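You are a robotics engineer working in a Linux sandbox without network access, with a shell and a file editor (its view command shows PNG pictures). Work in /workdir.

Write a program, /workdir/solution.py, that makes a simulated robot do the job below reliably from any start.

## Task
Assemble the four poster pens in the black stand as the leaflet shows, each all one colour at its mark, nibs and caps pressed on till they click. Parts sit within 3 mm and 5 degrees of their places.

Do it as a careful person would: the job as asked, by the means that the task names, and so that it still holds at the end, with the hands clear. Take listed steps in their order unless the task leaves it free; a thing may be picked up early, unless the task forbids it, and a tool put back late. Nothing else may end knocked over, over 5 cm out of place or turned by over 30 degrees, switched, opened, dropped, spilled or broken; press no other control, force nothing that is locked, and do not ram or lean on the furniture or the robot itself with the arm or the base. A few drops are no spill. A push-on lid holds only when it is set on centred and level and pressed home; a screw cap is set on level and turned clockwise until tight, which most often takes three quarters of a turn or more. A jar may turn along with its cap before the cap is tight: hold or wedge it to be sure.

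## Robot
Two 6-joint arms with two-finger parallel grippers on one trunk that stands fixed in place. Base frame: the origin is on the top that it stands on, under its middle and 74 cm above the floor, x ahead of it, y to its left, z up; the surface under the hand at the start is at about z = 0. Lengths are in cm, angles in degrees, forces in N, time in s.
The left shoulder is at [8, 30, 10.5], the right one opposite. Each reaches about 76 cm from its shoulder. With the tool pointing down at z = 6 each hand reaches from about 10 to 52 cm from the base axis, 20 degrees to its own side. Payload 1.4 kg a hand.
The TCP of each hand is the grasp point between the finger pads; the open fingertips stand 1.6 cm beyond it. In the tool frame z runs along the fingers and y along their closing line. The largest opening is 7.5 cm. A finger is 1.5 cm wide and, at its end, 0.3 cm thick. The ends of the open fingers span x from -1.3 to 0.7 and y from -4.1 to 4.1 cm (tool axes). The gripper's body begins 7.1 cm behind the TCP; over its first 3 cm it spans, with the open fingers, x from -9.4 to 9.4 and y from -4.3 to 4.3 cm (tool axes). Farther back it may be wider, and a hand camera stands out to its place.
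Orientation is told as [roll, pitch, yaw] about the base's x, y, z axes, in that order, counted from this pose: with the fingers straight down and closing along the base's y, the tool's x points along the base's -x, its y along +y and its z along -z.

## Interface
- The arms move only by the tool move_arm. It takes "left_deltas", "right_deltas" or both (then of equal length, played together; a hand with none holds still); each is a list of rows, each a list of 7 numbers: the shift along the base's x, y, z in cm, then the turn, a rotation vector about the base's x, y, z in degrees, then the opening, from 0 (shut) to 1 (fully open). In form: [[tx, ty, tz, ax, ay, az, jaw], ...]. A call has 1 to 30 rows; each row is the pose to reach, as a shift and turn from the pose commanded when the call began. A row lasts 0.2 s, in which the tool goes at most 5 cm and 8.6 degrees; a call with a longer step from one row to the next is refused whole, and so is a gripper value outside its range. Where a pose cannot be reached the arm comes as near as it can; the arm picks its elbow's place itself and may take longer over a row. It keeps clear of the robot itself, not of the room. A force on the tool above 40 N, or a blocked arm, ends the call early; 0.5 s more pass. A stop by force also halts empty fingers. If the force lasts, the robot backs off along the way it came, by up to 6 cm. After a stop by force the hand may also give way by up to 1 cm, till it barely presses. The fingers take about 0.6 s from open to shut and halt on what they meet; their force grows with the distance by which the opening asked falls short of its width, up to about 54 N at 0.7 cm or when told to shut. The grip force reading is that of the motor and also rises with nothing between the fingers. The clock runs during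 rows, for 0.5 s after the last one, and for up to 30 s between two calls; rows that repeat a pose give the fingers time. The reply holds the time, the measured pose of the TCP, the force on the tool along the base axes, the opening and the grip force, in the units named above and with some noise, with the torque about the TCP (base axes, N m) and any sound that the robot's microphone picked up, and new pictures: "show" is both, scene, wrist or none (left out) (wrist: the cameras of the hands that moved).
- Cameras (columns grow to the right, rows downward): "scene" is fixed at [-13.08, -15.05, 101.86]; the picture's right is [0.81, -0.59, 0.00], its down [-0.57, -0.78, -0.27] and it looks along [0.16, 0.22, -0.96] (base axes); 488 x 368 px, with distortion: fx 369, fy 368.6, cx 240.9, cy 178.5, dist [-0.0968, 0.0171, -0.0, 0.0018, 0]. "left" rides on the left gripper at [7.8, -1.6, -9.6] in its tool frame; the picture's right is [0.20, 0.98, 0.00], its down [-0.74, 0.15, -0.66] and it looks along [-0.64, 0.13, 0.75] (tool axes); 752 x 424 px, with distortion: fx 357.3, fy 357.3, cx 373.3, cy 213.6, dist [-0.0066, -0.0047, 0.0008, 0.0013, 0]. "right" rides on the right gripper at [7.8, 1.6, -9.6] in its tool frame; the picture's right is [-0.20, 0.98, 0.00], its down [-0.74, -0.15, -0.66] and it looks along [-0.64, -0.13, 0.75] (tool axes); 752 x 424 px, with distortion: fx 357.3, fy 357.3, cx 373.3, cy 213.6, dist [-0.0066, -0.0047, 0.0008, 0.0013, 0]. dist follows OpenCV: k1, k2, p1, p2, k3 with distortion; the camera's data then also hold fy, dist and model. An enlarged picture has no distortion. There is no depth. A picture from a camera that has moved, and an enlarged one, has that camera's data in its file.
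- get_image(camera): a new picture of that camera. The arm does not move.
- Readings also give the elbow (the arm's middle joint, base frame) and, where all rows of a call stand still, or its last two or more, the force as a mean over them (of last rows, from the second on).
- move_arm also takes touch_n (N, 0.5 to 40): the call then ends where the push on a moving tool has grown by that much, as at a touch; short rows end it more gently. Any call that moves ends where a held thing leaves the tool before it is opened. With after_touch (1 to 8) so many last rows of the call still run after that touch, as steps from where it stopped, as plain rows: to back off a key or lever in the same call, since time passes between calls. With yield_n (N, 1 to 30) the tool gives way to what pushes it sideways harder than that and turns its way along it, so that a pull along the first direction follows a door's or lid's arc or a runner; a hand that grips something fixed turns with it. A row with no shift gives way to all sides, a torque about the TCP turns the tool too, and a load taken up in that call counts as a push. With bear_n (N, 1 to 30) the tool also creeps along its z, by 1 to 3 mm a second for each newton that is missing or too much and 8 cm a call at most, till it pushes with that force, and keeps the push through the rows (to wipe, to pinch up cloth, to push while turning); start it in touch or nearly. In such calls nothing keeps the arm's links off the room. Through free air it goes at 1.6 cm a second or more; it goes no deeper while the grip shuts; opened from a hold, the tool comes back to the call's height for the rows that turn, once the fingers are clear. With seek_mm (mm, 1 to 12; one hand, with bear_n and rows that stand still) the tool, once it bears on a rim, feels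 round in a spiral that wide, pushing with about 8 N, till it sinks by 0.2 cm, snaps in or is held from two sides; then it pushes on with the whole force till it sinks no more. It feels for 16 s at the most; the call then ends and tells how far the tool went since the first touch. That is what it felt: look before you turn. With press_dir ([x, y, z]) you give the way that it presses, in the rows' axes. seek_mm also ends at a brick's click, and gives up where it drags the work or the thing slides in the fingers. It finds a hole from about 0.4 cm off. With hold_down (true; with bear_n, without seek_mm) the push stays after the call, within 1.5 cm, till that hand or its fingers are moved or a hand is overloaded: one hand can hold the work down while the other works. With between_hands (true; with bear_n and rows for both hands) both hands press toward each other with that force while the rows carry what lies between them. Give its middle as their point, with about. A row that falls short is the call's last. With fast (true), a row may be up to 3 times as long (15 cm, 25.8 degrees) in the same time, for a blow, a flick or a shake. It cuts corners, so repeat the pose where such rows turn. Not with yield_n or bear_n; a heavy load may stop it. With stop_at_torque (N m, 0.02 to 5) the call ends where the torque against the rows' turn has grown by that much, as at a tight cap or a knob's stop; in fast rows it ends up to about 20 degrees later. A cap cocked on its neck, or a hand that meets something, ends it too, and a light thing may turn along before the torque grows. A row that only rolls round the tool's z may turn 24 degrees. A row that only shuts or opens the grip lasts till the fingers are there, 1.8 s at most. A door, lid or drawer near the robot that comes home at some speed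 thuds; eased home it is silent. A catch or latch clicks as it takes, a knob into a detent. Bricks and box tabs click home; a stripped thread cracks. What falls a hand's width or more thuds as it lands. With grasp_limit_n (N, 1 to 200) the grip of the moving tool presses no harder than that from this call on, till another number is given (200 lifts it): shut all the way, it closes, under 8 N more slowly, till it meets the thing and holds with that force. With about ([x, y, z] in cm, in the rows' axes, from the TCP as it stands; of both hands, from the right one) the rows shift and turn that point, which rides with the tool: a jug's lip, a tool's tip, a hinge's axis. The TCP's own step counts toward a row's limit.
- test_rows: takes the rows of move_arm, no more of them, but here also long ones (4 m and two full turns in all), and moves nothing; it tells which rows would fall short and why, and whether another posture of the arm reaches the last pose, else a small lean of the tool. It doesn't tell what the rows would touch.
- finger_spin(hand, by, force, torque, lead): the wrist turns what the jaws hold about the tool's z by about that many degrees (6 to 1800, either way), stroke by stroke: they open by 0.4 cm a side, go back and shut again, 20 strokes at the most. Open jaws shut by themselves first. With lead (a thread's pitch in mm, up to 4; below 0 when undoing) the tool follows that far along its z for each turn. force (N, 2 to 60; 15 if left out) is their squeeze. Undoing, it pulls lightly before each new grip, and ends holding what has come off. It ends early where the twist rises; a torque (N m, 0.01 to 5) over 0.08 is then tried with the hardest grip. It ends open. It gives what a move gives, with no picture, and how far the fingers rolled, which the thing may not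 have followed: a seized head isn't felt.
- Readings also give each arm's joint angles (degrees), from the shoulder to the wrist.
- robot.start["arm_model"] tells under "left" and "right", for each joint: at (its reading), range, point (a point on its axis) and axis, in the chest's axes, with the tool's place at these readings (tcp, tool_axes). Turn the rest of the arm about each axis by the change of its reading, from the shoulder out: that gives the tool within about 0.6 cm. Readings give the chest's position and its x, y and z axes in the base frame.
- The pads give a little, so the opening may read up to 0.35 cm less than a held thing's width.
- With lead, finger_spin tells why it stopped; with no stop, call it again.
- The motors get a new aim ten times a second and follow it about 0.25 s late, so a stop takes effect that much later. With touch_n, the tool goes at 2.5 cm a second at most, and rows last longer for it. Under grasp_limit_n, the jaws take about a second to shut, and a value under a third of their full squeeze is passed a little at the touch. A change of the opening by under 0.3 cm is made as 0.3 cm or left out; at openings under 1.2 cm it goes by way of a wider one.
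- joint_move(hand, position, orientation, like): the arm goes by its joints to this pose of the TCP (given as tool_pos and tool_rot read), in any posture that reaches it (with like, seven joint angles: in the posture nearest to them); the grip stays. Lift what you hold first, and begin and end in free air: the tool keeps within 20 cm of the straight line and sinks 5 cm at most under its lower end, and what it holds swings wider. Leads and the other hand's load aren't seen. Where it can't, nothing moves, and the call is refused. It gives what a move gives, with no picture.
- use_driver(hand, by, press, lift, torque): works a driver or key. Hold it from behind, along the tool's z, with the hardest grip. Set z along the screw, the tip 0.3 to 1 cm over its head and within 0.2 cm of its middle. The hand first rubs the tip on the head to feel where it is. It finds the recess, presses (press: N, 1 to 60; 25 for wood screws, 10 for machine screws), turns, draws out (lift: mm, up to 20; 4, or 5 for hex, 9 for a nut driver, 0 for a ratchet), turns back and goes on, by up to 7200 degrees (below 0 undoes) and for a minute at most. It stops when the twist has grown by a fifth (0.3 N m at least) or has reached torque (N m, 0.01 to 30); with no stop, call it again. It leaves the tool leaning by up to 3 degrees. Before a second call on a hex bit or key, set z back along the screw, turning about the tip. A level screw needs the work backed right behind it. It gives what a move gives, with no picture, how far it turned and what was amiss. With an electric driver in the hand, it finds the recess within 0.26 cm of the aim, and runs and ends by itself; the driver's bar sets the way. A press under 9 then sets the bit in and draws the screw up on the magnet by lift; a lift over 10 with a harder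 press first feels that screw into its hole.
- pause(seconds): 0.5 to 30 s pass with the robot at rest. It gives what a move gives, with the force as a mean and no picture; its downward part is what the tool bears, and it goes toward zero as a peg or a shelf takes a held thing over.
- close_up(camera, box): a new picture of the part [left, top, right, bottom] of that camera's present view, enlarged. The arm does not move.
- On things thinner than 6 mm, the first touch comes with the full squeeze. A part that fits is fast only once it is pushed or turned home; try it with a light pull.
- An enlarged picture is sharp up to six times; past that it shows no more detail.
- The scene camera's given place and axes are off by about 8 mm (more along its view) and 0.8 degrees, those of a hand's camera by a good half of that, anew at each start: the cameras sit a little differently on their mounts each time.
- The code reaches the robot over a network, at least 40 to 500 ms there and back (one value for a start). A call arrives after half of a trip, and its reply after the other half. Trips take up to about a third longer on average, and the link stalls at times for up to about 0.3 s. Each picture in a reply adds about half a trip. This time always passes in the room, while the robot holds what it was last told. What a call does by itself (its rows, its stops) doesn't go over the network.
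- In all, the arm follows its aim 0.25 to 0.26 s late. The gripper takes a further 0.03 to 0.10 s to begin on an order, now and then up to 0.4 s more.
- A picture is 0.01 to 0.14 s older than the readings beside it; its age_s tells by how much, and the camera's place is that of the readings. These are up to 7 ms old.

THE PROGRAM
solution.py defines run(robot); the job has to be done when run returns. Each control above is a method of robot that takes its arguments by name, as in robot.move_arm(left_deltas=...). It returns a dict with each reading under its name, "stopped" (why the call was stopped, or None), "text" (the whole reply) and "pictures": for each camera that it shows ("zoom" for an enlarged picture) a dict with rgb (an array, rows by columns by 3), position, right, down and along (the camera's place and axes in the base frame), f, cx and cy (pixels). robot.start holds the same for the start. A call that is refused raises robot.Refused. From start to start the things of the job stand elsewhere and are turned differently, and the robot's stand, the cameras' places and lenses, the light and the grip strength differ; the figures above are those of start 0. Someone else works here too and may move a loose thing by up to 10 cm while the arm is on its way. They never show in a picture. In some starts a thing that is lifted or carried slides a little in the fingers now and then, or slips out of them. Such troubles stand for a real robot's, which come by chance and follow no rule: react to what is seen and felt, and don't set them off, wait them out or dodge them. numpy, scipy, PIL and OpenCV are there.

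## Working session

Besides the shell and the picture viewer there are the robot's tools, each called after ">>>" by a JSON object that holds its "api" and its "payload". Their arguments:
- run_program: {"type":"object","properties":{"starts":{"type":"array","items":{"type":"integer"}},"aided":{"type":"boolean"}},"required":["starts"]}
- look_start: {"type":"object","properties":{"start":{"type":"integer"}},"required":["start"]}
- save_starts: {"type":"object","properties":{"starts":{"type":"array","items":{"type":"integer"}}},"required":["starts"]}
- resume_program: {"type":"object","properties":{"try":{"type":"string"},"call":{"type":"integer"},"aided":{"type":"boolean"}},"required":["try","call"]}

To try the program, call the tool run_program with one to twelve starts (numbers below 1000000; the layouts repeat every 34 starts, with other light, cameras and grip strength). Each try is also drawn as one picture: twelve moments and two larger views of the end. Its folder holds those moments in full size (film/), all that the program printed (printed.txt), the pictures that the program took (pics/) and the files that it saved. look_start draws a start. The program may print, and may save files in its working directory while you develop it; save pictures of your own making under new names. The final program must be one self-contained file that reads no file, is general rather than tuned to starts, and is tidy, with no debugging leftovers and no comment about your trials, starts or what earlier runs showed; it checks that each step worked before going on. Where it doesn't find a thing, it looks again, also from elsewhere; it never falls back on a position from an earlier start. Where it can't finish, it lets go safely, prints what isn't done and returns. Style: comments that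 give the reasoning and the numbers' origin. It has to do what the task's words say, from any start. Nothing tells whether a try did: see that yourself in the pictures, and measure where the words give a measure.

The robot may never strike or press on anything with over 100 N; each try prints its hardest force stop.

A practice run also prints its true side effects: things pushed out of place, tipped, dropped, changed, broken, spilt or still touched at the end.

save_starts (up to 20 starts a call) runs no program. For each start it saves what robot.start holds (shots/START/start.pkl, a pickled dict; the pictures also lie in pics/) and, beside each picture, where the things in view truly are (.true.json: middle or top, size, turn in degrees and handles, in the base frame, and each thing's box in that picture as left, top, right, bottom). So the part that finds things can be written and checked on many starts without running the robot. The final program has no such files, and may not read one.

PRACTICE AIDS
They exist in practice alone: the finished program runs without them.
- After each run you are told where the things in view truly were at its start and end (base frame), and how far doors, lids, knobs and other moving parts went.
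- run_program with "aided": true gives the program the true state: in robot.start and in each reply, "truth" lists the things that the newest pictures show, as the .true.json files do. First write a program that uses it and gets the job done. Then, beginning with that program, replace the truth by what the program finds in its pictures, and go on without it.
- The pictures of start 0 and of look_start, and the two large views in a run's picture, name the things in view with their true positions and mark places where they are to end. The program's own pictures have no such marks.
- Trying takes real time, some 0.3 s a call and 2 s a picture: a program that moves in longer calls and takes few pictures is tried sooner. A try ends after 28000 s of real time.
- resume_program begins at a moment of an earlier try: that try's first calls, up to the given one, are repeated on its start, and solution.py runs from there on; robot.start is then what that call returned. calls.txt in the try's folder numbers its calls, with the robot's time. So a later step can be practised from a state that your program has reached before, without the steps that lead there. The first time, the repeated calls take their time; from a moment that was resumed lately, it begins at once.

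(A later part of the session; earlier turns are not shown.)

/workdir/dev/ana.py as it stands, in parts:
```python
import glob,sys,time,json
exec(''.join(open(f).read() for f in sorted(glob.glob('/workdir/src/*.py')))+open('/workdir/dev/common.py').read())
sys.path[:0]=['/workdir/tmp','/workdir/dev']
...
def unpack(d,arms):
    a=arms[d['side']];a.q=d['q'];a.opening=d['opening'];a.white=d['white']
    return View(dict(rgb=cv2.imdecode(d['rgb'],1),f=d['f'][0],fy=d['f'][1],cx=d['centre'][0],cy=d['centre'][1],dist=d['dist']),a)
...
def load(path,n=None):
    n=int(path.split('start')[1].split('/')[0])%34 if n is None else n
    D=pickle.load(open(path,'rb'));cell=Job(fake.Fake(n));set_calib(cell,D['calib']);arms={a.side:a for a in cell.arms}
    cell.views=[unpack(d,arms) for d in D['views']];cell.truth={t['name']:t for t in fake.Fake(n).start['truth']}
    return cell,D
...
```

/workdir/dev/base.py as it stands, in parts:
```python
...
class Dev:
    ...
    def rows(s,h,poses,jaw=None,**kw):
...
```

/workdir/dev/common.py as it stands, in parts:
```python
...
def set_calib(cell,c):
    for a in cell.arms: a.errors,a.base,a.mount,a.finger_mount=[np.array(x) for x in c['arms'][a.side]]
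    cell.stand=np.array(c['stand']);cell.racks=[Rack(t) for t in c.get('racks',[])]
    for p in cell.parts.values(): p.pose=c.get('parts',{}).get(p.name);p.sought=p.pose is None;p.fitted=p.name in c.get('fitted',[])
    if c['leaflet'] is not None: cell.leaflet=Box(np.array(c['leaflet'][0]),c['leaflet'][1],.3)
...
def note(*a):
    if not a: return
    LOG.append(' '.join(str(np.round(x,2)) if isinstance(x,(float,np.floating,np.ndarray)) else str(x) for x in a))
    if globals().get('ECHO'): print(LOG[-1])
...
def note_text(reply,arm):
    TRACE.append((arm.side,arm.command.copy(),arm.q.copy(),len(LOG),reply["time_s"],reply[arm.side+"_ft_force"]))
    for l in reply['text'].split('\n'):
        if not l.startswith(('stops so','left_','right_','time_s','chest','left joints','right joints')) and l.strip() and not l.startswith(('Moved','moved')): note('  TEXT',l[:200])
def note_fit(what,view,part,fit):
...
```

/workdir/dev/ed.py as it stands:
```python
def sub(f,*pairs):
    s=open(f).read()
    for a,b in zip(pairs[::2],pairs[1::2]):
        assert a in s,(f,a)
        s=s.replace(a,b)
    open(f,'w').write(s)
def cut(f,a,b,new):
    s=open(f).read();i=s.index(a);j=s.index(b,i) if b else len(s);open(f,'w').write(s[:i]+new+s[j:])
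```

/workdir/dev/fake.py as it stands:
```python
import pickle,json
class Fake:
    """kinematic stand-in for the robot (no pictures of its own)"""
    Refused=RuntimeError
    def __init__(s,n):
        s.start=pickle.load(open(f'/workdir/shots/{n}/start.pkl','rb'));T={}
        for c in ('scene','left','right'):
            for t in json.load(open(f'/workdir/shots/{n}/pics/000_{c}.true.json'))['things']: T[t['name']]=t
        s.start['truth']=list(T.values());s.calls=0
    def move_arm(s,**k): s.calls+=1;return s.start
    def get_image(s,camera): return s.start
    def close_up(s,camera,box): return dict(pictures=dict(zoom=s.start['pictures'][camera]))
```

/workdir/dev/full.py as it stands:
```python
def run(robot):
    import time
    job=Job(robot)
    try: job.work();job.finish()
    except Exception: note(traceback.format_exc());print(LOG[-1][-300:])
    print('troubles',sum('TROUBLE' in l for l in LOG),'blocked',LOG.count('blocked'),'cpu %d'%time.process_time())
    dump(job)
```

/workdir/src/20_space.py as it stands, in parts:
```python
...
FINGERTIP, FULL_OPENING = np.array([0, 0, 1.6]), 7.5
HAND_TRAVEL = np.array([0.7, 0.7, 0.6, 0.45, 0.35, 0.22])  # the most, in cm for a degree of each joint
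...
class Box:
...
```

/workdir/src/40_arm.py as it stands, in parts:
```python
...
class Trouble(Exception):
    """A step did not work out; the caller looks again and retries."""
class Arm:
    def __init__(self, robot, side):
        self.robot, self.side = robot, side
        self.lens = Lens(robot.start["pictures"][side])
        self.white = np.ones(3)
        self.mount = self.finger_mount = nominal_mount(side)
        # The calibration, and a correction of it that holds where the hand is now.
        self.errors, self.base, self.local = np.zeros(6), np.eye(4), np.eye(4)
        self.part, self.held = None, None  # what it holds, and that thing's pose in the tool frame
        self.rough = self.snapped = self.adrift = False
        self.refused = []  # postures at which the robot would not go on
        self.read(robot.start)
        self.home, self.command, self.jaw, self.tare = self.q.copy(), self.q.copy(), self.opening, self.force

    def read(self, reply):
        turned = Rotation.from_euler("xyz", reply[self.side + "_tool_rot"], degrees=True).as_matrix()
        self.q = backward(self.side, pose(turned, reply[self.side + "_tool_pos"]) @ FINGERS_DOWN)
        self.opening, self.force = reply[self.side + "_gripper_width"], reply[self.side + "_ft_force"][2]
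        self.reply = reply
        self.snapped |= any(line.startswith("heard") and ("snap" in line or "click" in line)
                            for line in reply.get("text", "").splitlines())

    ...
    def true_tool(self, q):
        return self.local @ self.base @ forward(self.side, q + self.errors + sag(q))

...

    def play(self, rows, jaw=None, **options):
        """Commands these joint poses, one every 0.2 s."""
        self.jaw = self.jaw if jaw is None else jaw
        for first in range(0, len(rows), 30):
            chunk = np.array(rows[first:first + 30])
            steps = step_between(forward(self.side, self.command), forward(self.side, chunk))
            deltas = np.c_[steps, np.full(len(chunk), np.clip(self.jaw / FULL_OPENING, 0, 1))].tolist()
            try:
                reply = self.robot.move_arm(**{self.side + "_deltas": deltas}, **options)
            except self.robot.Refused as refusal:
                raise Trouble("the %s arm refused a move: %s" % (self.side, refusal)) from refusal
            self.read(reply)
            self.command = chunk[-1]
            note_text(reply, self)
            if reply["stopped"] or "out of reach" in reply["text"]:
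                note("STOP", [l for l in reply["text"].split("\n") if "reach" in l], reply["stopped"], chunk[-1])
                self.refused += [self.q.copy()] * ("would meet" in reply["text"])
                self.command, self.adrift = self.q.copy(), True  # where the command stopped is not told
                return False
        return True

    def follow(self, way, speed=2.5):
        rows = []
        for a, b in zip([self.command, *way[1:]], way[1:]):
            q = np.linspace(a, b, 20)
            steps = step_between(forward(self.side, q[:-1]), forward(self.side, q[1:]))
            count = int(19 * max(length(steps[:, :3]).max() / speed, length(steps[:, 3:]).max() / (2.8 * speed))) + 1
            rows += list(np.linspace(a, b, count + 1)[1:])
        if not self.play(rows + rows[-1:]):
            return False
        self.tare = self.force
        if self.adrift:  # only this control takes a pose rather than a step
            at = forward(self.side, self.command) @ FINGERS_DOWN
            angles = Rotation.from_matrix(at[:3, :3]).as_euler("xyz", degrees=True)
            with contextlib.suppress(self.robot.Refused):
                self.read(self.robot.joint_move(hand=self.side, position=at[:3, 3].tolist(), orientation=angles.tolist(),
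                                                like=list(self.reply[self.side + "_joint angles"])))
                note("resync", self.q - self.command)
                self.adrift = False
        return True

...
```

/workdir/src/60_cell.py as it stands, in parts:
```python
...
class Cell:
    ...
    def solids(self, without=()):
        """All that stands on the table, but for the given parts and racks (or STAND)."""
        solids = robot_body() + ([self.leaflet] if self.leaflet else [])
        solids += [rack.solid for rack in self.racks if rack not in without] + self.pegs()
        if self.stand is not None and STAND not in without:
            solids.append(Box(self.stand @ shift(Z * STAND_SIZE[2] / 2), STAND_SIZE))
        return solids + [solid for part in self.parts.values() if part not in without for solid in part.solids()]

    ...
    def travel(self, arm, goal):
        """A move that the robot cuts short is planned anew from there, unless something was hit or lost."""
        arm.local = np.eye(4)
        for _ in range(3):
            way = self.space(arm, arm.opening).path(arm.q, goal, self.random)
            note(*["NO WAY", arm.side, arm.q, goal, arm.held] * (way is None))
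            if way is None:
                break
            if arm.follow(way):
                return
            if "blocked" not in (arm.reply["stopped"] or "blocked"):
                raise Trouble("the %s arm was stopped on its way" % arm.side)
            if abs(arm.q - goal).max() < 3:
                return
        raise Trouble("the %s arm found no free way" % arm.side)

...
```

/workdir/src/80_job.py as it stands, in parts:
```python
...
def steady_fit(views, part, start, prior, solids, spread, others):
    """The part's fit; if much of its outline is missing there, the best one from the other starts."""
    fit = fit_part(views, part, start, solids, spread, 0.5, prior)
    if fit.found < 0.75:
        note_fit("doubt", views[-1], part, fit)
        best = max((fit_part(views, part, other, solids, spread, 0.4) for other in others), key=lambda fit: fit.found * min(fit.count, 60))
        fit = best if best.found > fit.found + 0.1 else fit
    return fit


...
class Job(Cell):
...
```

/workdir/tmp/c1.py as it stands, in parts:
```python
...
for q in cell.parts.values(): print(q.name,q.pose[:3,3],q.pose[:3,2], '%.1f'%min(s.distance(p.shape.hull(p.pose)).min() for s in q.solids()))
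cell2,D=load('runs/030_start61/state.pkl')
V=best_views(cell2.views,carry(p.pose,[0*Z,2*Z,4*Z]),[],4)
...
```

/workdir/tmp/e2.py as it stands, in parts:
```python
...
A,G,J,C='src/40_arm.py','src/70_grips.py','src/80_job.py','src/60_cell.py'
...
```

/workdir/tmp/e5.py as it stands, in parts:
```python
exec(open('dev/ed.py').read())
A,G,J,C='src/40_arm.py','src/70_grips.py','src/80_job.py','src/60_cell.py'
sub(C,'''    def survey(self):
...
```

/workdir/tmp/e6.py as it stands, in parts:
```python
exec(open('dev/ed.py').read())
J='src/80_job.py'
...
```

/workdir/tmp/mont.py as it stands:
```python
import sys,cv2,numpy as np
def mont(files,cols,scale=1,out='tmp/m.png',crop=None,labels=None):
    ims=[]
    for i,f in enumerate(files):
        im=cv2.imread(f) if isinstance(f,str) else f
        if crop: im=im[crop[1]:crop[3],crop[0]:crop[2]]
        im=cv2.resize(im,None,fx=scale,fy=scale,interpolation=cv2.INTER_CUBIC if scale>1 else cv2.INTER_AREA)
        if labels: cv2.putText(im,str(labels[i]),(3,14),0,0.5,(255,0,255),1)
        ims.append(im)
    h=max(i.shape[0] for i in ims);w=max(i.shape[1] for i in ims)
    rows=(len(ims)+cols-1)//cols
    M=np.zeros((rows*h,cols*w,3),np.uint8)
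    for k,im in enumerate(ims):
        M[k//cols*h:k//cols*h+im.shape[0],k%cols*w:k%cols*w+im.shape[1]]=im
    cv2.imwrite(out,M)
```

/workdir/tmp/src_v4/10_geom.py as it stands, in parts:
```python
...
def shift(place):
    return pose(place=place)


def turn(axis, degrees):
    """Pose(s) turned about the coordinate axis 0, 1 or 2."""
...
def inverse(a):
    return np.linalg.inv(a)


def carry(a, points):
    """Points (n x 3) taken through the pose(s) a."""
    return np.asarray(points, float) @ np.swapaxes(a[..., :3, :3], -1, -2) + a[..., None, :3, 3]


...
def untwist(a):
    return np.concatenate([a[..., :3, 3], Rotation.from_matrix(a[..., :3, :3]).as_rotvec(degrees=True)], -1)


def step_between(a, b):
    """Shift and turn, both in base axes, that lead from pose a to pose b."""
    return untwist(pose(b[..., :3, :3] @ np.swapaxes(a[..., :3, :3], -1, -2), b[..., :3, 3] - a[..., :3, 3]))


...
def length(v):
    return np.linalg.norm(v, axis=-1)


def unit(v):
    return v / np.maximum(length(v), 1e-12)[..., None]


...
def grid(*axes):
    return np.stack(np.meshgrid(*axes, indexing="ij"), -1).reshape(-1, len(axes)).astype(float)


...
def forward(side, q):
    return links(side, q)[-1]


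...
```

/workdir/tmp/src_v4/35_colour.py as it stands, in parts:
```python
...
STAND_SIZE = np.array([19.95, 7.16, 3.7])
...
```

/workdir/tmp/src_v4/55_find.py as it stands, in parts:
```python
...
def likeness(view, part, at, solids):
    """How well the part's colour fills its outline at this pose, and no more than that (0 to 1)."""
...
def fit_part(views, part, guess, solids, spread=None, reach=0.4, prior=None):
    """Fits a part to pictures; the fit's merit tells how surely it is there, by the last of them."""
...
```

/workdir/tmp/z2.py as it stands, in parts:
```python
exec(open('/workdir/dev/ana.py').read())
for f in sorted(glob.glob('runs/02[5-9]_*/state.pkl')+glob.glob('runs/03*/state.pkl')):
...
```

```bash
cd /workdir && cat > tmp/c2.py <<'E'
exec(open('/workdir/dev/ana.py').read())
import collections
R=collections.defaultdict(list)
for path in sorted(glob.glob('runs/030_*/state.pkl')):
    cell,D=load(path);arms={a.side:a for a in cell.arms};parts={p.name:p for p in cell.parts.values()}
    L=open(path.replace('state.pkl','log.txt')).read().split('\n')
    F={(l.split()[0],int(l.split()[1][1:])):(float(l.split()[5][1:]),int(l.split()[6][1:])) for l in L if l.startswith(('target #','held #'))}
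    for k,(d,local,fits) in enumerate(D['shots']):
        f={w:(n,r) for w,n,r in fits}
        if 'held' not in f: continue
        arms[d['side']].local=local;v=unpack(d,arms)
        h=parts[f['held'][0]];hp=v.camera@f['held'][1]
        if 'target' in f:
            t=parts[f['target'][0]];tp=v.camera@f['target'][1]
            R['target',t.shape.name,h.shape.name].append((*F['target',k],likeness(v,t,tp,h.solids(hp)),path[14:16],k))
        R['held',h.shape.name].append((*F['held',k],likeness(v,h,hp,t.solids(tp) if 'target' in f else []),path[14:16],k))
for k in sorted(R):
    a=np.array([r[:3] for r in R[k]]);print(k,len(a),'found',np.percentile(a[:,0],[5,25,50]),'like',np.percentile(a[:,2],[5,25,50]),'n',np.percentile(a[:,1],[5,50]))
    print('   ',' '.join('%s#%d:%.2f/%d/%.2f'%(r[3],r[4],*r[:3]) for r in sorted(R[k],key=lambda r:r[0]*r[2])[:8]))
E
python3 tmp/c2.py
```

```text
('held', 'barrel') 61 found [0.84 0.88 0.91] like [0.94 0.95 0.96] n [179. 187.]
    82#13:0.59/191/0.93 37#27:0.82/193/0.94 37#26:0.83/191/0.95 82#29:0.84/188/0.95 79#24:0.84/192/0.96 82#25:0.85/185/0.95 79#20:0.86/190/0.94 79#19:0.88/185/0.94
('held', 'cap') 52 found [0.64 0.7  0.77] like [0.87 0.92 0.95] n [62.1 77.5]
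    55#88:0.58/92/0.82 55#87:0.60/101/0.83 79#89:0.62/96/0.91 82#90:0.67/97/0.85 61#83:0.65/63/0.92 55#73:0.67/94/0.91 61#82:0.67/64/0.92 82#89:0.69/97/0.89
('held', 'core') 56 found [0.82 0.89 0.96] like [0.86 0.94 0.98] n [52.  65.5]
    82#41:0.75/56/0.83 37#46:0.77/53/0.86 82#40:0.84/56/0.81 37#43:0.82/55/0.86 79#36:0.81/54/0.92 37#42:0.84/55/0.89 43#42:0.83/60/0.90 37#47:0.85/53/0.88
('held', 'nib') 57 found [0.75 0.81 0.85] like [0.74 0.85 0.89] n [ 82.8 127. ]
    79#57:0.67/84/0.73 55#66:0.73/144/0.72 55#65:0.74/144/0.74 43#45:0.75/123/0.78 79#58:0.85/78/0.74 82#49:0.77/128/0.86 43#51:0.75/85/0.91 37#51:0.77/126/0.89
('target', 'barrel', 'core') 56 found [0.88 0.94 0.96] like [0.91 0.93 0.97] n [143. 148.]
    66#39:0.59/254/0.98 82#40:0.86/181/0.93 82#36:0.88/294/0.92 82#32:0.90/283/0.92 79#31:0.93/286/0.90 55#32:0.88/298/0.95 79#35:0.91/315/0.93 37#42:0.89/160/0.95
('target', 'barrel', 'nib') 57 found [0.66 0.92 0.96] like [0.91 0.95 0.96] n [ 38.2 137. ]
    61#56:0.35/124/0.91 61#57:0.43/143/0.91 43#52:0.65/31/0.87 61#55:0.66/76/0.96 43#51:1.00/11/0.80 55#59:0.84/137/0.98 82#52:0.89/336/0.93 79#43:0.92/341/0.93
('target', 'nib', 'cap') 52 found [0.75 0.85 0.89] like [0.52 0.66 0.75] n [ 49. 136.]
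    43#79:1.00/28/0.40 82#90:0.80/128/0.53 43#78:0.90/58/0.50 55#79:0.74/134/0.61 55#88:0.72/118/0.65 37#85:0.92/156/0.51 82#83:0.80/126/0.61 55#83:0.76/148/0.65
```

```bash
cd /workdir && sed -i 's/if fit.found < 0.75:/if fit.found < 0.8:/' src/80_job.py && cat > tmp/c3.py <<'E'
exec(open('/workdir/dev/ana.py').read())
for path in sorted(glob.glob('runs/030_*/state.pkl')):
    cell,D=load(path);arms={a.side:a for a in cell.arms};parts={p.name:p for p in cell.parts.values()}
    for k,(d,local,fits) in enumerate(D['shots']):
        f={w:(n,r) for w,n,r in fits}
        if 'held' not in f: continue
        arms[d['side']].local=local;v=unpack(d,arms)
        h=parts[f['held'][0]];hp=v.camera@f['held'][1];tp=None
        if 'target' in f:
            t=parts[f['target'][0]];tp=v.camera@f['target'][1]
            across=unit(np.cross(tp[:3,3]-v.camera[:3,3],Z))
            others=[shift(a*across+u*Z)@tp for a,u in grid([-.9,-.45,0,.45,.9],[-.4,0,.4])]
            S=h.solids(hp)+[Box(cell.stand@shift(Z*STAND_SIZE[2]/2),STAND_SIZE)]
            a=fit_part([v],t,tp,S,[.4,.4,.15,1,1],.5)
            if a.found<.8:
                t0=time.time();b=steady_fit([v],t,tp,tp,S,[.4,.4,.15,1,1],others);print(path[14:16],k,'target',t.name,'%.2f %d -> %.2f %d'%(a.found,a.count,b.found,b.count),(b.pose-tp)[:3,3],'%.1fs'%(time.time()-t0))
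        S=t.solids(tp) if tp is not None else []
        a=fit_part([v],h,hp,S,[.3,.2,.3,2,3],.5)
        if a.found<.8:
            held=inverse(v.tool)@hp;grip=shift(carry(inverse(held),[FINGERTIP/2])[0]*Z)
            others=[hp@grip@shift(s*Z)@turn(1,w)@inverse(grip) for s,w in grid([-1.4,-.7,0,.7],[-20,-12,-5,0,5,12,20])]
            b=steady_fit([v],h,hp,hp,S,[.3,.2,.3,2,3],others)
            if b.found>a.found+.01: print(path[14:16],k,'held',h.name,'%.2f %d -> %.2f %d'%(a.found,a.count,b.found,b.count),untwist(inverse(hp)@b.pose))
E
python3 tmp/c3.py
```

```text
37 74 target yellow nib 0.79 145 -> 0.79 145 [-0.03  0.01  0.06] 1.7s
37 75 target yellow nib 0.75 146 -> 0.75 146 [ 0.03 -0.02 -0.01] 2.0s
37 79 target blue nib 0.80 152 -> 0.80 152 [ 0.03 -0.02 -0.01] 2.0s
37 84 held green cap 0.71 82 -> 0.90 80 [-0.13  0.01 -0.06  0.01 -0.15  0.  ]
37 85 held green cap 0.68 80 -> 0.81 83 [-0.07  0.01 -0.02 -0.09  0.47 -0.  ]
37 95 target red nib 0.79 175 -> 0.79 175 [0.01 0.01 0.  ] 2.2s
43 38 held green core 0.79 77 -> 0.89 65 [-0.38 -0.06  0.46 -0.93  5.62  0.04]
43 42 held blue core 0.66 65 -> 0.85 60 [ 0.    0.   -0.01 -0.05  0.23  0.  ]
43 52 target green barrel 0.77 31 -> 0.77 31 [ 0.04 -0.07  0.  ] 1.2s
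55 72 held red cap 0.53 92 -> 0.71 94 [ 0.01  0.   -0.    0.28 -0.06  0.  ]
55 79 target yellow nib 0.71 144 -> 0.71 144 [ 0.06  0.04 -0.06] 2.0s
55 83 target blue nib 0.76 150 -> 0.76 150 [ 0.01 -0.   -0.  ] 2.0s
55 88 target green nib 0.70 116 -> 0.70 116 [0.05 0.06 0.  ] 2.0s
61 83 held green cap 0.54 82 -> 0.66 62 [ 0.34  0.02 -0.29 -1.36 -4.48 -0.07]
66 82 target red nib 0.80 124 -> 0.80 124 [-0. -0.  0.] 2.1s
79 57 held green nib 0.64 84 -> 0.79 77 [ 0.02  0.03 -0.1   0.23 -0.98  0.07]
79 75 target red nib 0.76 154 -> 0.76 154 [ 0.06 -0.06 -0.07] 2.3s
79 82 held yellow cap 0.61 83 -> 0.81 85 [ 0.02 -0.    0.   -0.06 -0.34 -0.01]
82 78 target blue nib 0.77 144 -> 0.77 144 [ 0.05 -0.01 -0.03] 2.2s
82 83 target red nib 0.76 136 -> 0.76 136 [ 0.   -0.02 -0.  ] 2.0s
82 90 target green nib 0.67 154 -> 0.67 154 [-0.   -0.01 -0.  ] 2.0s
```

```bash
cd /workdir && python3 - <<'E'
exec(open('dev/ed.py').read())
cut('src/80_job.py','        best = max((fit_part(views, part, other','    return fit','''        fits = [fit_part(views, part, other, solids, spread, 0.4) for other in others]
        better = [new for new in fits if new.found > fit.found + 0.1 and new.found * new.count > fit.found * fit.count]
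        fit = max(better, key=lambda new: new.found**2 * new.count, default=fit)
''')
E
dev/mk.sh dev/full.py; grep -n "" runs/030_start82/log.txt | sed -n '/lost\|TROUBLE/p' | cut -c1-150 | head -30
```

```text
182:TROUBLE the red barrel does not go in 
513:TROUBLE the right arm found no free way 
514:lost yellow nib [ 26.18 -26.95   5.75]
536:TROUBLE there is no grip for the yellow nib 
557:TROUBLE there is no grip for the yellow nib 
560:TROUBLE there is no grip for the yellow nib 
583:TROUBLE there is no grip for the yellow nib 
586:TROUBLE there is no grip for the yellow nib 
601:TROUBLE there is no grip for the yellow nib 
604:TROUBLE there is no grip for the yellow nib 
773:TROUBLE there is no grip for the yellow nib 
800:TROUBLE there is no grip for the yellow nib 
803:TROUBLE there is no grip for the yellow nib 
```

>>> {"api": "run_program", "payload": {"starts": [61,82,40,74,95,39]}}

```text
start 61: the program ran to its end; ended at 2482 s after 1260 calls; force stops 0; side effects: none; picture: runs/031_start61/film.png
truly, at the start (base frame, cm): iron pen stand middle [22.8, 32.6, 1.9], turned -63.0 degrees; red pen barrel middle [22.5, 53.4, 5.2], turned -91.0 degrees; red ink core middle [17.3, 58.4, 4.6], turned -91.0 degrees; yellow pen barrel middle [22.6, 63.4, 5.2], turned -91.0 degrees; green ink core middle [17.4, 63.4, 4.6], turned -91.0 degrees; blue pen barrel middle [22.5, 58.4, 5.2], turned -91.0 degrees; blue ink core middle [17.3, 53.4, 4.6], turned -91.0 degrees; yellow pen cap middle [20.0, 5.5, 2.4], turned -167.0 degrees; green pen cap middle [21.6, 1.0, 3.4], turned -90.0 degrees; blue pen nib middle [11.9, 2.2, 0.7], turned -147.0 degrees; teal t-shirt middle [43.3, -28.0, 3.0], its own corners (two of the hem, then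 the upper outer ends) [[35.6, -25.9, 0.2], [42.2, -30.9, 0.5], [42.1, -36.6, 0.1], [37.8, -19.1, 0.1]], the middle of its top edge [53.2, -30.5, 0.9], 18% lying open; barrel rack middle [19.9, 55.9, 1.2], turned -91.0 degrees; pen set leaflet middle [42.7, 38.6, 13.3], turned -91.0 degrees; nib rack middle [19.0, 8.5, 1.0], turned -90.0 degrees
truly, at the end (base frame, cm): iron pen stand middle [22.8, 32.6, 1.9], turned -63.0 degrees; red pen barrel middle [19.8, 39.5, 5.6], turned -49.0 degrees; yellow pen barrel middle [22.0, 35.1, 5.6], turned -71.0 degrees; red pen cap middle [19.8, 39.5, 12.5], turned -32.0 degrees; green pen nib middle [51.8, 79.8, 0.7], turned 104.0 degrees; barrel rack middle [19.9, 55.9, 1.2], turned -91.0 degrees; pen set leaflet middle [42.7, 38.6, 13.3], turned -91.0 degrees
Not done: the green nib (the green nib is nowhere to be seen).
Not done: the green cap (the step before it is not done).
troubles 10 blocked 22 cpu 418

start 82: the program ran to its end; ended at 1375 s after 878 calls; force stops 0; side effects: none; picture: runs/031_start82/film.png
truly, at the start (base frame, cm): iron pen stand middle [18.0, 12.8, 1.9], turned 45.0 degrees; red pen barrel middle [21.7, 33.2, 5.2], turned -89.0 degrees; red ink core middle [16.4, 38.2, 4.6], turned -89.0 degrees; yellow pen barrel middle [21.6, 43.2, 5.2], turned -89.0 degrees; yellow ink core middle [16.5, 28.2, 4.6], turned -89.0 degrees; green pen barrel middle [21.7, 28.2, 5.2], turned -89.0 degrees; green ink core middle [16.4, 43.2, 4.6], turned -89.0 degrees; blue pen barrel middle [21.6, 38.2, 5.2], turned -89.0 degrees; blue ink core middle [16.5, 33.2, 4.6], turned -89.0 degrees; red pen cap middle [24.8, -4.1, 1.9], turned -6.0 degrees; yellow pen cap middle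 [21.6, -14.0, 3.4], turned -90.0 degrees; green pen nib middle [16.4, -4.0, 2.7], turned -90.0 degrees; green pen cap middle [24.8, -18.4, 1.9], turned -36.0 degrees; blue pen nib middle [16.4, -14.0, 2.7], turned -90.0 degrees; blue pen cap middle [21.6, -9.0, 3.4], turned -90.0 degrees; pen set leaflet middle [43.2, 21.8, 13.3], turned -101.0 degrees
truly, at the end (base frame, cm): iron pen stand middle [18.0, 12.8, 1.9], turned 45.0 degrees; red pen barrel middle [12.4, 7.8, 5.6], turned 162.0 degrees; yellow pen barrel middle [15.9, 11.3, 5.6], turned -150.0 degrees; green pen barrel middle [19.4, 14.9, 5.6], turned -149.0 degrees; blue pen barrel middle [23.0, 18.3, 5.6], turned -126.0 degrees; red pen nib middle [12.4, 7.8, 11.5], turned -136.0 degrees; red pen cap middle [12.4, 7.8, 12.5], turned 151.0 degrees; yellow pen nib middle [15.9, 11.3, 11.5], turned 31.0 degrees; yellow pen cap middle [15.9, 11.3, 12.5], turned -32.0 degrees; green pen nib middle [19.4, 14.9, 11.5], turned -150.0 degrees; green pen cap middle [19.4, 14.9, 12.5], turned -5.0 degrees; blue pen nib middle [23.0, 18.3, 11.5], turned -24.0 degrees; blue pen cap middle [23.0, 18.3, 12.5], turned -104.0 degrees; barrel rack middle [19.0, 35.7, 1.2], turned -89.0 degrees
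All four pens are assembled.
troubles 1 blocked 1 cpu 225

start 40: the program ran to its end; ended at 2966 s after 1607 calls; force stops 0; side effects: none; picture: runs/031_start40/film.png
truly, at the start (base frame, cm): iron pen stand middle [21.2, 10.5, 1.9], turned -51.0 degrees; red pen barrel middle [22.4, 33.4, 5.2], turned -86.0 degrees; red ink core middle [16.9, 38.0, 4.6], turned -86.0 degrees; yellow pen barrel middle [21.7, 43.3, 5.2], turned -86.0 degrees; yellow ink core middle [17.6, 28.0, 4.6], turned -86.0 degrees; green pen barrel middle [22.8, 28.4, 5.2], turned -86.0 degrees; green ink core middle [16.6, 43.0, 4.6], turned -86.0 degrees; blue pen barrel middle [22.1, 38.4, 5.2], turned -86.0 degrees; blue ink core middle [17.3, 33.0, 4.6], turned -86.0 degrees; red pen cap middle [32.5, -4.1, 1.0], turned -178.0 degrees; yellow pen nib middle [16.4, -9.0, 2.7], turned -90.0 degrees; yellow pen cap middle [23.4, -14.7, 2.4], turned 102.0 degrees; green pen nib middle [12.8, -1.4, 0.7], turned 132.0 degrees; green pen cap middle [25.8, -22.7, 1.0], turned -86.0 degrees; blue pen nib middle [16.4, -14.0, 2.7], turned -90.0 degrees; blue pen cap middle [21.6, -9.0, 3.4], turned -90.0 degrees
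truly, at the end (base frame, cm): iron pen stand middle [21.2, 10.5, 1.9], turned -51.0 degrees; red pen barrel middle [16.8, 16.5, 5.6], turned -159.0 degrees; yellow pen barrel middle [19.9, 12.7, 5.6], turned -128.0 degrees; green pen barrel middle [23.1, 8.8, 5.6], turned -145.0 degrees; blue pen barrel middle [26.2, 4.9, 5.6], turned -131.0 degrees; red pen nib middle [16.8, 16.5, 11.5], turned 0.0 degrees; red pen cap middle [16.8, 16.5, 12.5], turned -8.0 degrees; yellow pen nib middle [19.9, 12.7, 11.5], turned 6.0 degrees; yellow pen cap middle [28.8, -30.2, 1.0], turned 1.0 degrees; barrel rack middle [19.6, 35.7, 1.2], turned -86.0 degrees; teal t-shirt middle [43.3, -48.0, 3.0], its own corners (two of the hem, then the upper outer ends) [[35.6, -45.9, 0.2], [42.2, -50.9, 0.5], [42.1, -56.6, 0.1], [37.8, -39.1, 0.1]], the middle of its top edge [53.2, -50.5, 0.9], 18% lying open
Not done: the green nib (the right arm was stopped).
Not done: the yellow cap (the right arm was stopped).
Not done: the green cap (the step before it is not done).
troubles 49 blocked 0 cpu 444

start 74: the program ran to its end; ended at 3618 s after 1808 calls; force stops 0; side effects: none; picture: runs/031_start74/film.png
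truly, at the start (base frame, cm): iron pen stand middle [21.2, 10.5, 1.9], turned -51.0 degrees; red pen barrel middle [22.4, 33.4, 5.2], turned -86.0 degrees; red ink core middle [16.9, 38.0, 4.6], turned -86.0 degrees; yellow pen barrel middle [21.7, 43.3, 5.2], turned -86.0 degrees; yellow ink core middle [17.6, 28.0, 4.6], turned -86.0 degrees; green pen barrel middle [22.8, 28.4, 5.2], turned -86.0 degrees; green ink core middle [16.6, 43.0, 4.6], turned -86.0 degrees; blue pen barrel middle [22.1, 38.4, 5.2], turned -86.0 degrees; blue ink core middle [17.3, 33.0, 4.6], turned -86.0 degrees; red pen nib middle [16.4, -19.0, 2.7], turned -90.0 degrees; red pen cap middle [32.5, -4.1, 1.0], turned -178.0 degrees; yellow pen nib middle [16.4, -9.0, 2.7], turned -90.0 degrees; yellow pen cap middle [23.4, -14.7, 2.4], turned 102.0 degrees; green pen nib middle [12.8, -1.4, 0.7], turned 132.0 degrees; green pen cap middle [25.8, -22.7, 1.0], turned -86.0 degrees; blue pen nib middle [16.4, -14.0, 2.7], turned -90.0 degrees
truly, at the end (base frame, cm): iron pen stand middle [21.2, 10.5, 1.9], turned -51.0 degrees; yellow pen barrel middle [19.9, 12.6, 5.6], turned -125.0 degrees; green pen barrel middle [23.0, 8.8, 5.6], turned -131.0 degrees; blue pen barrel middle [26.3, 4.9, 5.6], turned -124.0 degrees; red pen nib middle [16.7, 16.5, 11.5], turned 14.0 degrees; red pen cap middle [19.8, -30.4, 1.0], turned -180.0 degrees; yellow pen nib middle [19.9, 12.6, 11.5], turned -145.0 degrees; yellow pen cap middle [29.0, -30.3, 1.0], turned 1.0 degrees; green pen nib middle [29.1, -10.7, 0.7], turned -152.0 degrees; green pen cap middle [25.8, -22.7, 1.0], turned -86.0 degrees; blue pen nib middle [26.3, 4.9, 11.5], turned -8.0 degrees; blue pen cap middle [26.3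, 4.9, 12.5], turned -24.0 degrees; barrel rack middle [19.7, 35.7, 1.2], turned -86.0 degrees; teal t-shirt middle [43.3, -48.0, 3.0], its own corners (two of the hem, then the upper outer ends) [[35.6, -45.9, 0.2], [42.2, -50.9, 0.5], [42.1, -56.6, 0.1], [37.8, -39.1, 0.1]], the middle of its top edge [53.2, -50.5, 0.9], 18% lying open
Not done: the green nib (the right arm was stopped).
Not done: the red cap (the right arm was stopped).
Not done: the yellow cap (the right arm was stopped).
Not done: the green cap (the step before it is not done).
troubles 65 blocked 2 cpu 558

start 95: the program ran to its end; ended at 2224 s after 1223 calls; force stops 0; side effects: none; picture: runs/031_start95/film.png
truly, at the start (base frame, cm): iron pen stand middle [22.8, 32.6, 1.9], turned -63.0 degrees; red pen barrel middle [22.5, 53.4, 5.2], turned -91.0 degrees; red ink core middle [17.3, 58.4, 4.6], turned -91.0 degrees; yellow pen barrel middle [22.6, 63.4, 5.2], turned -91.0 degrees; green pen barrel middle [22.4, 48.4, 5.2], turned -91.0 degrees; green ink core middle [17.4, 63.4, 4.6], turned -91.0 degrees; blue pen barrel middle [22.5, 58.4, 5.2], turned -91.0 degrees; blue ink core middle [17.3, 53.4, 4.6], turned -91.0 degrees; red pen nib middle [15.7, -3.2, 0.7], turned -35.0 degrees; red pen cap middle [21.6, 16.0, 3.4], turned -90.0 degrees; yellow pen nib middle [13.4, 9.3, 0.7], turned -131.0 degrees; yellow pen cap middle [20.0, 5.5, 2.4], turned -167.0 degrees; green pen nib middle [12.7, 15.6, 0.7], turned -110.0 degrees; green pen cap middle [21.6, 1.0, 3.4], turned -90.0 degrees; blue pen nib middle [11.9, 2.2, 0.7], turned -147.0 degrees; blue pen cap middle [21.6, 11.0, 3.4], turned -90.0 degrees
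truly, at the end (base frame, cm): iron pen stand middle [22.8, 32.6, 1.9], turned -63.0 degrees; green pen barrel middle [24.3, 30.6, 5.6], turned -72.0 degrees; blue pen barrel middle [26.5, 26.1, 5.6], turned -138.0 degrees; yellow pen cap middle [30.2, 10.5, 1.0], turned -30.0 degrees; green pen cap middle [24.3, 30.6, 12.5], turned -75.0 degrees; blue pen cap middle [26.5, 26.1, 12.5], turned -121.0 degrees; barrel rack middle [19.9, 55.9, 1.2], turned -91.0 degrees; pen set leaflet middle [42.7, 38.6, 13.3], turned -91.0 degrees
Not done: the yellow cap (there is no grip for the yellow cap).
troubles 22 blocked 14 cpu 854

start 39: the program ran to its end; ended at 1715 s after 1057 calls; force stops 0; side effects: none; picture: runs/031_start39/film.png
truly, at the start (base frame, cm): iron pen stand middle [17.9, 23.0, 1.9], turned -105.0 degrees; red pen barrel middle [21.6, 43.0, 5.2], turned -90.0 degrees; red ink core middle [16.4, 48.0, 4.6], turned -90.0 degrees; yellow pen barrel middle [21.6, 53.0, 5.2], turned -90.0 degrees; yellow ink core middle [16.4, 38.0, 4.6], turned -90.0 degrees; green pen barrel middle [21.6, 38.0, 5.2], turned -90.0 degrees; green ink core middle [16.4, 53.0, 4.6], turned -90.0 degrees; blue pen barrel middle [21.6, 48.0, 5.2], turned -90.0 degrees; blue ink core middle [16.4, 43.0, 4.6], turned -90.0 degrees; red pen cap middle [21.6, 6.0, 3.4], turned -90.0 degrees; yellow pen nib middle [16.4, 1.0, 2.7], turned -90.0 degrees; yellow pen cap middle [29.4, -6.4, 1.0], turned 166.0 degrees; green pen nib middle [16.4, 6.0, 2.7], turned -90.0 degrees; green pen cap middle [18.9, -13.7, 1.0], turned -96.0 degrees; blue pen nib middle [12.9, -3.8, 0.7], turned 135.0 degrees; blue pen cap middle [21.6, 1.0, 3.4], turned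 -90.0 degrees
truly, at the end (base frame, cm): iron pen stand middle [17.9, 23.0, 1.9], turned -105.0 degrees; red pen barrel middle [20.2, 30.1, 5.6], turned -73.0 degrees; yellow pen barrel middle [18.9, 25.3, 5.6], turned -90.0 degrees; green pen barrel middle [17.7, 20.5, 5.6], turned -120.0 degrees; blue pen barrel middle [16.4, 15.6, 5.6], turned -124.0 degrees; red pen nib middle [20.2, 30.1, 11.5], turned -57.0 degrees; red pen cap middle [20.2, 30.1, 12.5], turned -54.0 degrees; yellow pen nib middle [18.9, 25.3, 11.5], turned -101.0 degrees; yellow pen cap middle [18.9, 25.3, 12.5], turned -109.0 degrees; green pen nib middle [17.7, 20.5, 11.5], turned 43.0 degrees; green pen cap middle [17.7, 20.5, 12.5], turned 116.0 degrees; blue pen nib middle [16.4, 15.6, 11.5], turned -99.0 degrees; blue pen cap middle [16.4, 15.6, 12.5], turned -132.0 degrees; barrel rack middle [19.0, 45.5, 1.2], turned -90.0 degrees
All four pens are assembled.
troubles 3 blocked 13 cpu 325
```

```bash
cd /workdir && python3 - <<'E'
exec(open('dev/ana.py').read())
import collections
for n in (40,74):
    path='runs/031_start%d/state.pkl'%n
    D=pickle.load(open(path,'rb'));L=open(path.replace('state.pkl','log.txt')).read().split('\n')
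    cell=Job(fake.Fake(6));set_calib(cell,D['calib']);A={a.side:a for a in cell.arms}
    print(n,A['right'].errors,A['right'].base[:3,3])
    print(collections.Counter(l[:70] for l in L if l.startswith(('TROUBLE'))))
    T=D['trace'];k=0
    for i,t in enumerate(T):
        if t[3]<len(L) and 'blocked;' in L[t[3]] and (i+1==len(T) or T[i+1][3]>t[3]):
            a=A[t[0]];k+=1
            if k<12 and n==40: print(t[0],L[t[3]][17:24],np.round(t[1]),np.round(t[2]-t[1],1),'cmd-read %.2f'%length((forward(t[0],t[1])-forward(t[0],t[2]))[:3,3]),'cmd-true %.2f'%length((forward(t[0],t[1])-a.true_tool(t[2]))[:3,3]),np.round(t[5]))
    d=np.array([length((forward(t[0],t[1])-A[t[0]].true_tool(t[2]))[:3,3]) for t in T]);b=np.array([t[3]<len(L) and 'blocked;' in L[t[3]] and (i+1==len(T) or T[i+1][3]>t[3]) for i,t in enumerate(T)])
    for lo in np.arange(0,7,.5): m=(d>=lo)&(d<lo+.5);print(lo,m.sum(),b[m].sum(),end=' | ')
    print()
E
```

```text
40 [-0.12 -0.74  0.76  9.04  2.79  0.92] [ 4.   -0.9  -1.17]
Counter({'TROUBLE the right arm was stopped ': 42, 'TROUBLE there is no grip for the red cap ': 2, 'TROUBLE the hand has no room to put the red cap in ': 2, 'TROUBLE the red cap needs another grip ': 1, 'TROUBLE the place for the yellow cap is not where it was ': 1, 'TROUBLE the stand is nowhere to be seen ': 1})
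right  row 30 [ 17. -35. 124. -29. -16. -18.] [ 0.1 -0.2  0.5  0.4 -0.5  0.3] cmd-read 0.51 cmd-true 7.84 [ 0. -1. -0.]
right  row 22 [ 80. -13. 143. -39. -22.  -4.] [-0.1 -0.1  0.2 -0.5  0.1 -0.2] cmd-read 0.15 cmd-true 6.60 [0. 0. 0.]
right  row 3  [ 80. -12. 146. -43. -22.  -5.] [ 0.  -0.3 -0.   0.3  0.1 -0. ] cmd-read 0.14 cmd-true 6.56 [-0.  0. -0.]
right  row 4  [ 80. -12. 146. -43. -22.  -5.] [-0.  0.  0. -0.  0.  0.] cmd-read 0.01 cmd-true 6.69 [-1. -0.  0.]
right  row 3  [ 80. -14. 144. -40. -22.  -5.] [ 0.1  0.4  0.5 -0.5 -0.  -0.1] cmd-read 0.41 cmd-true 7.01 [0. 0. 0.]
right  row 2  [ 80. -13. 144. -41. -22.  -5.] [-0.1 -0.2 -0.   0.6  0.1 -0.2] cmd-read 0.15 cmd-true 6.81 [2. 1. 0.]
right  row 2  [ 80. -12. 146. -43. -22.  -4.] [-0.1 -0.4 -0.1  0.3  0.1 -0. ] cmd-read 0.25 cmd-true 6.48 [-0.  0.  0.]
right  row 4  [ 80. -12. 145. -43. -22.  -5.] [ 0.1  0.  -0.   0.  -0.1 -0. ] cmd-read 0.04 cmd-true 6.66 [-0. -0.  0.]
right  row 3  [ 80. -14. 144. -39. -22.  -5.] [-0.   0.1  0.3 -0.1 -0.1  0. ] cmd-read 0.26 cmd-true 6.92 [ 0. -0.  0.]
right  row 3  [ 80. -11. 145. -43. -22.  -5.] [ 0.3 -0.3  0.1  0.1 -0.3 -0.2] cmd-read 0.19 cmd-true 6.59 [0. 0. 0.]
right  row 4  [ 80. -11. 145. -43. -22.  -5.] [ 0.  0. -0. -0. -0. -0.] cmd-read 0.01 cmd-true 6.67 [ 0. -1. -1.]
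0.0 66 0 | 0.5 275 0 | 1.0 121 0 | 1.5 47 0 | 2.0 114 0 | 2.5 166 0 | 3.0 62 0 | 3.5 94 0 | 4.0 27 0 | 4.5 15 0 | 5.0 48 0 | 5.5 27 1 | 6.0 42 30 | 6.5 123 111 | 
74 [-0.47  0.24  0.65  8.88  3.23  1.12] [ 4.1  -0.81 -0.61]
Counter({'TROUBLE the right arm was stopped ': 63, 'TROUBLE the red cap is not where it was ': 1, 'TROUBLE the right arm found no free way ': 1})
0.0 47 0 | 0.5 221 0 | 1.0 136 2 | 1.5 160 0 | 2.0 159 3 | 2.5 178 0 | 3.0 52 0 | 3.5 13 0 | 4.0 8 0 | 4.5 22 0 | 5.0 116 0 | 5.5 52 12 | 6.0 199 164 | 6.5 68 56 | 
```

```bash
cd /workdir && python3 - <<'E'
exec(open('dev/ed.py').read())
cut('src/40_arm.py','    def play(self','    def follow','''    def play(self, rows, jaw=None, **options):
        """Commands these joint poses, one every 0.2 s; False if the robot cut that short."""
        self.jaw = self.jaw if jaw is None else jaw
        for first in range(0, len(rows), 30):
            chunk = np.array(rows[first:first + 30])
            steps = step_between(forward(self.side, self.origin), forward(self.side, chunk))
            deltas = np.c_[steps, np.full(len(chunk), np.clip(self.jaw / FULL_OPENING, 0, 1))].tolist()
            try:
                reply = self.robot.move_arm(**{self.side + "_deltas": deltas}, **options)
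            except self.robot.Refused as refusal:
                raise Trouble("the %s arm refused a move: %s" % (self.side, refusal)) from refusal
            self.read(reply)
            self.command = self.origin = chunk[-1]
            note_text(reply, self)
            # Where the joints' errors add up to 6 cm, the robot takes the arm for blocked although it has
            # arrived, and counts the next rows from the reading.
            if "blocked" in (reply["stopped"] or "") and length((self.q - self.command) * HAND_TRAVEL) < 3:
                self.origin = self.q
            elif reply["stopped"] or "out of reach" in reply["text"]:
                note("STOP", [l for l in reply["text"].split("\\n") if "reach" in l], reply["stopped"], chunk[-1])
                self.refused += [self.q] * ("would meet" in reply["text"])
                self.command, self.origin, self.adrift = self.q, self.q, True  # where the command stopped is not told
                return False
        return True

''')
sub('src/40_arm.py','''        self.home, self.command, self.jaw, self.tare = self.q.copy(), self.q.copy(), self.opening, self.force
''','''        self.home = self.command = self.origin = self.q  # origin: from where the robot counts its rows
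        self.jaw, self.tare = self.opening, self.force
''','''                self.adrift = False
''','''                self.origin, self.adrift = self.command, False
''')
sub('src/60_cell.py','''            if abs(arm.q - goal).max() < 3:
                return
''','')
sub('dev/common.py',"and l.strip() and not","and l.strip() and 'was blocked' not in l and not")
E
dev/tr.sh runs/031_start61 runs/031_start95 | grep -v "plan.*None None" | cut -c1-120
```

```text
== runs/031_start61
250:plan red core  left lean 25 open 2.46 cost 1.04 1.81 [1.33 0.   5.73] BLOCKED3
391:plan red nib  right lean 73 open 2.66 cost 4.08 7.98 [1.86 0.   1.73] BLOCKED3
501:plan yellow nib rough left lean 110 open 1.37 cost 7.37 7.37
505:TROUBLE the yellow nib needs another grip 
524:put down green nib [23.52 73.9   1.06] [-0.99  0.   -0.16] 8.49 0.6
527:STOP [] stopped in row 21 (left hand): the held thing left the tool; the commanded pose is now the measured one [ 76
528:TROUBLE the left arm was stopped on its way 
529:lost green nib
548:plan blue nib  left lean 67 open 2.66 cost 4.92 6.30
549:put down blue nib [23.52 -8.6   1.06] [-0.99  0.   -0.16] 8.17 0.6
551:plan blue nib  left lean 67 open 2.66 cost 4.92 6.33
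561:STOP [] stopped in row 22 (left hand): the held thing left the tool; the commanded pose is now the measured one [-61
562:TROUBLE the left arm was stopped on its way 
563:lost blue nib
566:TROUBLE there is no grip for the yellow nib 
568:TROUBLE the green nib is nowhere to be seen 
582:plan blue nib rough left lean -90 open 3.10 cost 0.25 0.25
592:STOP [] stopped in row 10 (left hand): the held thing left the tool; the commanded pose is now the measured one [-74
593:TROUBLE the left arm was stopped on its way 
594:lost blue nib
633:put down yellow nib [19.75 -7.59  1.06] [ 0.86 -0.49 -0.16] 10.84 0.6
716:put down blue nib [19.75 -9.61  1.06] [ 0.86  0.49 -0.16] 8.36 0.6
719:STOP [] stopped in row 18 (left hand): the held thing left the tool; the commanded pose is now the measured one [-64
720:TROUBLE the left arm was stopped on its way 
721:lost blue nib
729:plan blue nib  right lean 67 open 2.66 cost 3.94 6.31 [1.91 0.   2.09] BLOCKED3
788:plan blue nib  left lean 19 open 2.66 cost 2.05 2.35
807:TROUBLE the green nib is nowhere to be seen 
808:TROUBLE the green nib is nowhere to be seen 
893:plan yellow cap  right lean 91 open 3.25 cost 2.97 6.96
894:put down yellow cap [20.5  -6.87  0.98] [ 0.5  -0.87  0.  ] 7.48 0.6
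931:plan yellow cap  left lean 25 open 3.25 cost 0.87 1.17
951:TROUBLE the green nib is nowhere to be seen 
== runs/031_start95
550:plan green core  left lean 25 open 2.46 cost 1.28 1.78 [1.33 0.   5.73] BLOCKED3
776:plan red nib  right lean 73 open 2.66 cost 4.08 7.82 [1.86 0.   1.73] BLOCKED3
998:plan yellow nib rough left lean 110 open 1.97 cost 5.30 5.30
1004:TROUBLE the yellow nib needs another grip 
1037:plan green nib  left lean 67 open 1.76 cost 10.47 12.28
1038:put down green nib [23.52 -8.54  1.06] [-0.99  0.   -0.16] 8.38 0.6
1057:plan green nib  left lean 67 open 2.66 cost 4.91 6.52
1081:TROUBLE the hand has no room to put the green nib in 
1083:TROUBLE the hand has no room to put the green nib in 
1093:plan green nib  left lean 73 open 2.66 cost 6.47 10.74
1094:put down green nib [23.52 -8.54  1.06] [-0.99  0.   -0.16] 8.56 0.6
1145:plan blue nib  left lean 73 open 2.66 cost 6.51 9.30
1146:put down blue nib [23.52 73.96  1.06] [-0.99  0.   -0.16] 8.22 0.6
1268:TROUBLE there is no grip for the yellow nib 
1391:plan yellow nib rough right lean -80 open 1.67 cost 6.06 6.36
1400:TROUBLE the yellow nib needs another grip 
1441:plan yellow nib  right lean 91 open 2.66 cost 6.27 12.86
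1442:put down yellow nib [ 23.52 -10.04   1.06] [-0.99  0.   -0.16] 11.2 0.6
1462:plan yellow nib rough right lean -90 open 3.10 cost 0.20 0.20 [-1.2 -0.   1. ] BLOCKED3
1967:plan yellow cap  left lean 55 open 3.25 cost 3.37 10.07
1968:put down yellow cap [23.5  -8.54  0.98] [-1.  0.  0.] 11.62 0.6
1988:plan yellow cap rough right lean 90 open 5.30 cost 0.10 0.40
2020:TROUBLE the hand has no room to put the yellow cap in 
2022:TROUBLE the hand has no room to put the yellow cap in 
2044:put down yellow cap [23.5  -8.54  0.98] [-1.  0.  0.] 12.22 0.6
2064:plan yellow cap rough right lean 90 open 5.30 cost 0.10 0.40
2091:TROUBLE the hand has no room to put the yellow cap in 
2093:TROUBLE the hand has no room to put the yellow cap in 
2157:put down yellow cap [30.   12.69  0.98] [-0.5  -0.87  0.  ] 26.26 0.6
2224:put down yellow cap [23.5  -8.54  0.98] [-1.  0.  0.] 12.53 0.6
2244:plan yellow cap rough right lean 90 open 5.30 cost 0.10 0.40
2271:TROUBLE the hand has no room to put the yellow cap in 
2273:TROUBLE the hand has no room to put the yellow cap in 
2295:put down yellow cap [23.5  -8.54  0.98] [-1.  0.  0.] 12.19 0.6
2315:plan yellow cap rough right lean 90 open 5.30 cost 0.10 0.40
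2344:TROUBLE the hand has no room to put the yellow cap in 
2346:TROUBLE the hand has no room to put the yellow cap in 
2369:put down yellow cap [23.5  -8.54  0.98] [-1.  0.  0.] 12.34 0.6
2389:plan yellow cap rough right lean 90 open 5.30 cost 0.10 0.40
2418:TROUBLE the hand has no room to put the yellow cap in 
2420:TROUBLE the hand has no room to put the yellow cap in 
2484:put down yellow cap [30.   12.69  0.98] [-0.5  -0.87  0.  ] 26.28 0.6
2551:put down yellow cap [23.5  -8.54  0.98] [-1.  0.  0.] 12.58 0.6
2570:plan yellow cap  left lean 55 open 3.25 cost 3.37 9.80
2595:TROUBLE the hand has no room to put the yellow cap in 
2597:TROUBLE the hand has no room to put the yellow cap in 
2661:put down yellow cap [30.   12.69  0.98] [-0.5  -0.87  0.  ] 26.27 0.6
2681:TROUBLE there is no grip for the yellow cap 
2683:TROUBLE there is no grip for the yellow cap 
2722:TROUBLE there is no grip for the yellow cap 
2761:TROUBLE there is no grip for the yellow cap 
2763:TROUBLE there is no grip for the yellow cap 
```

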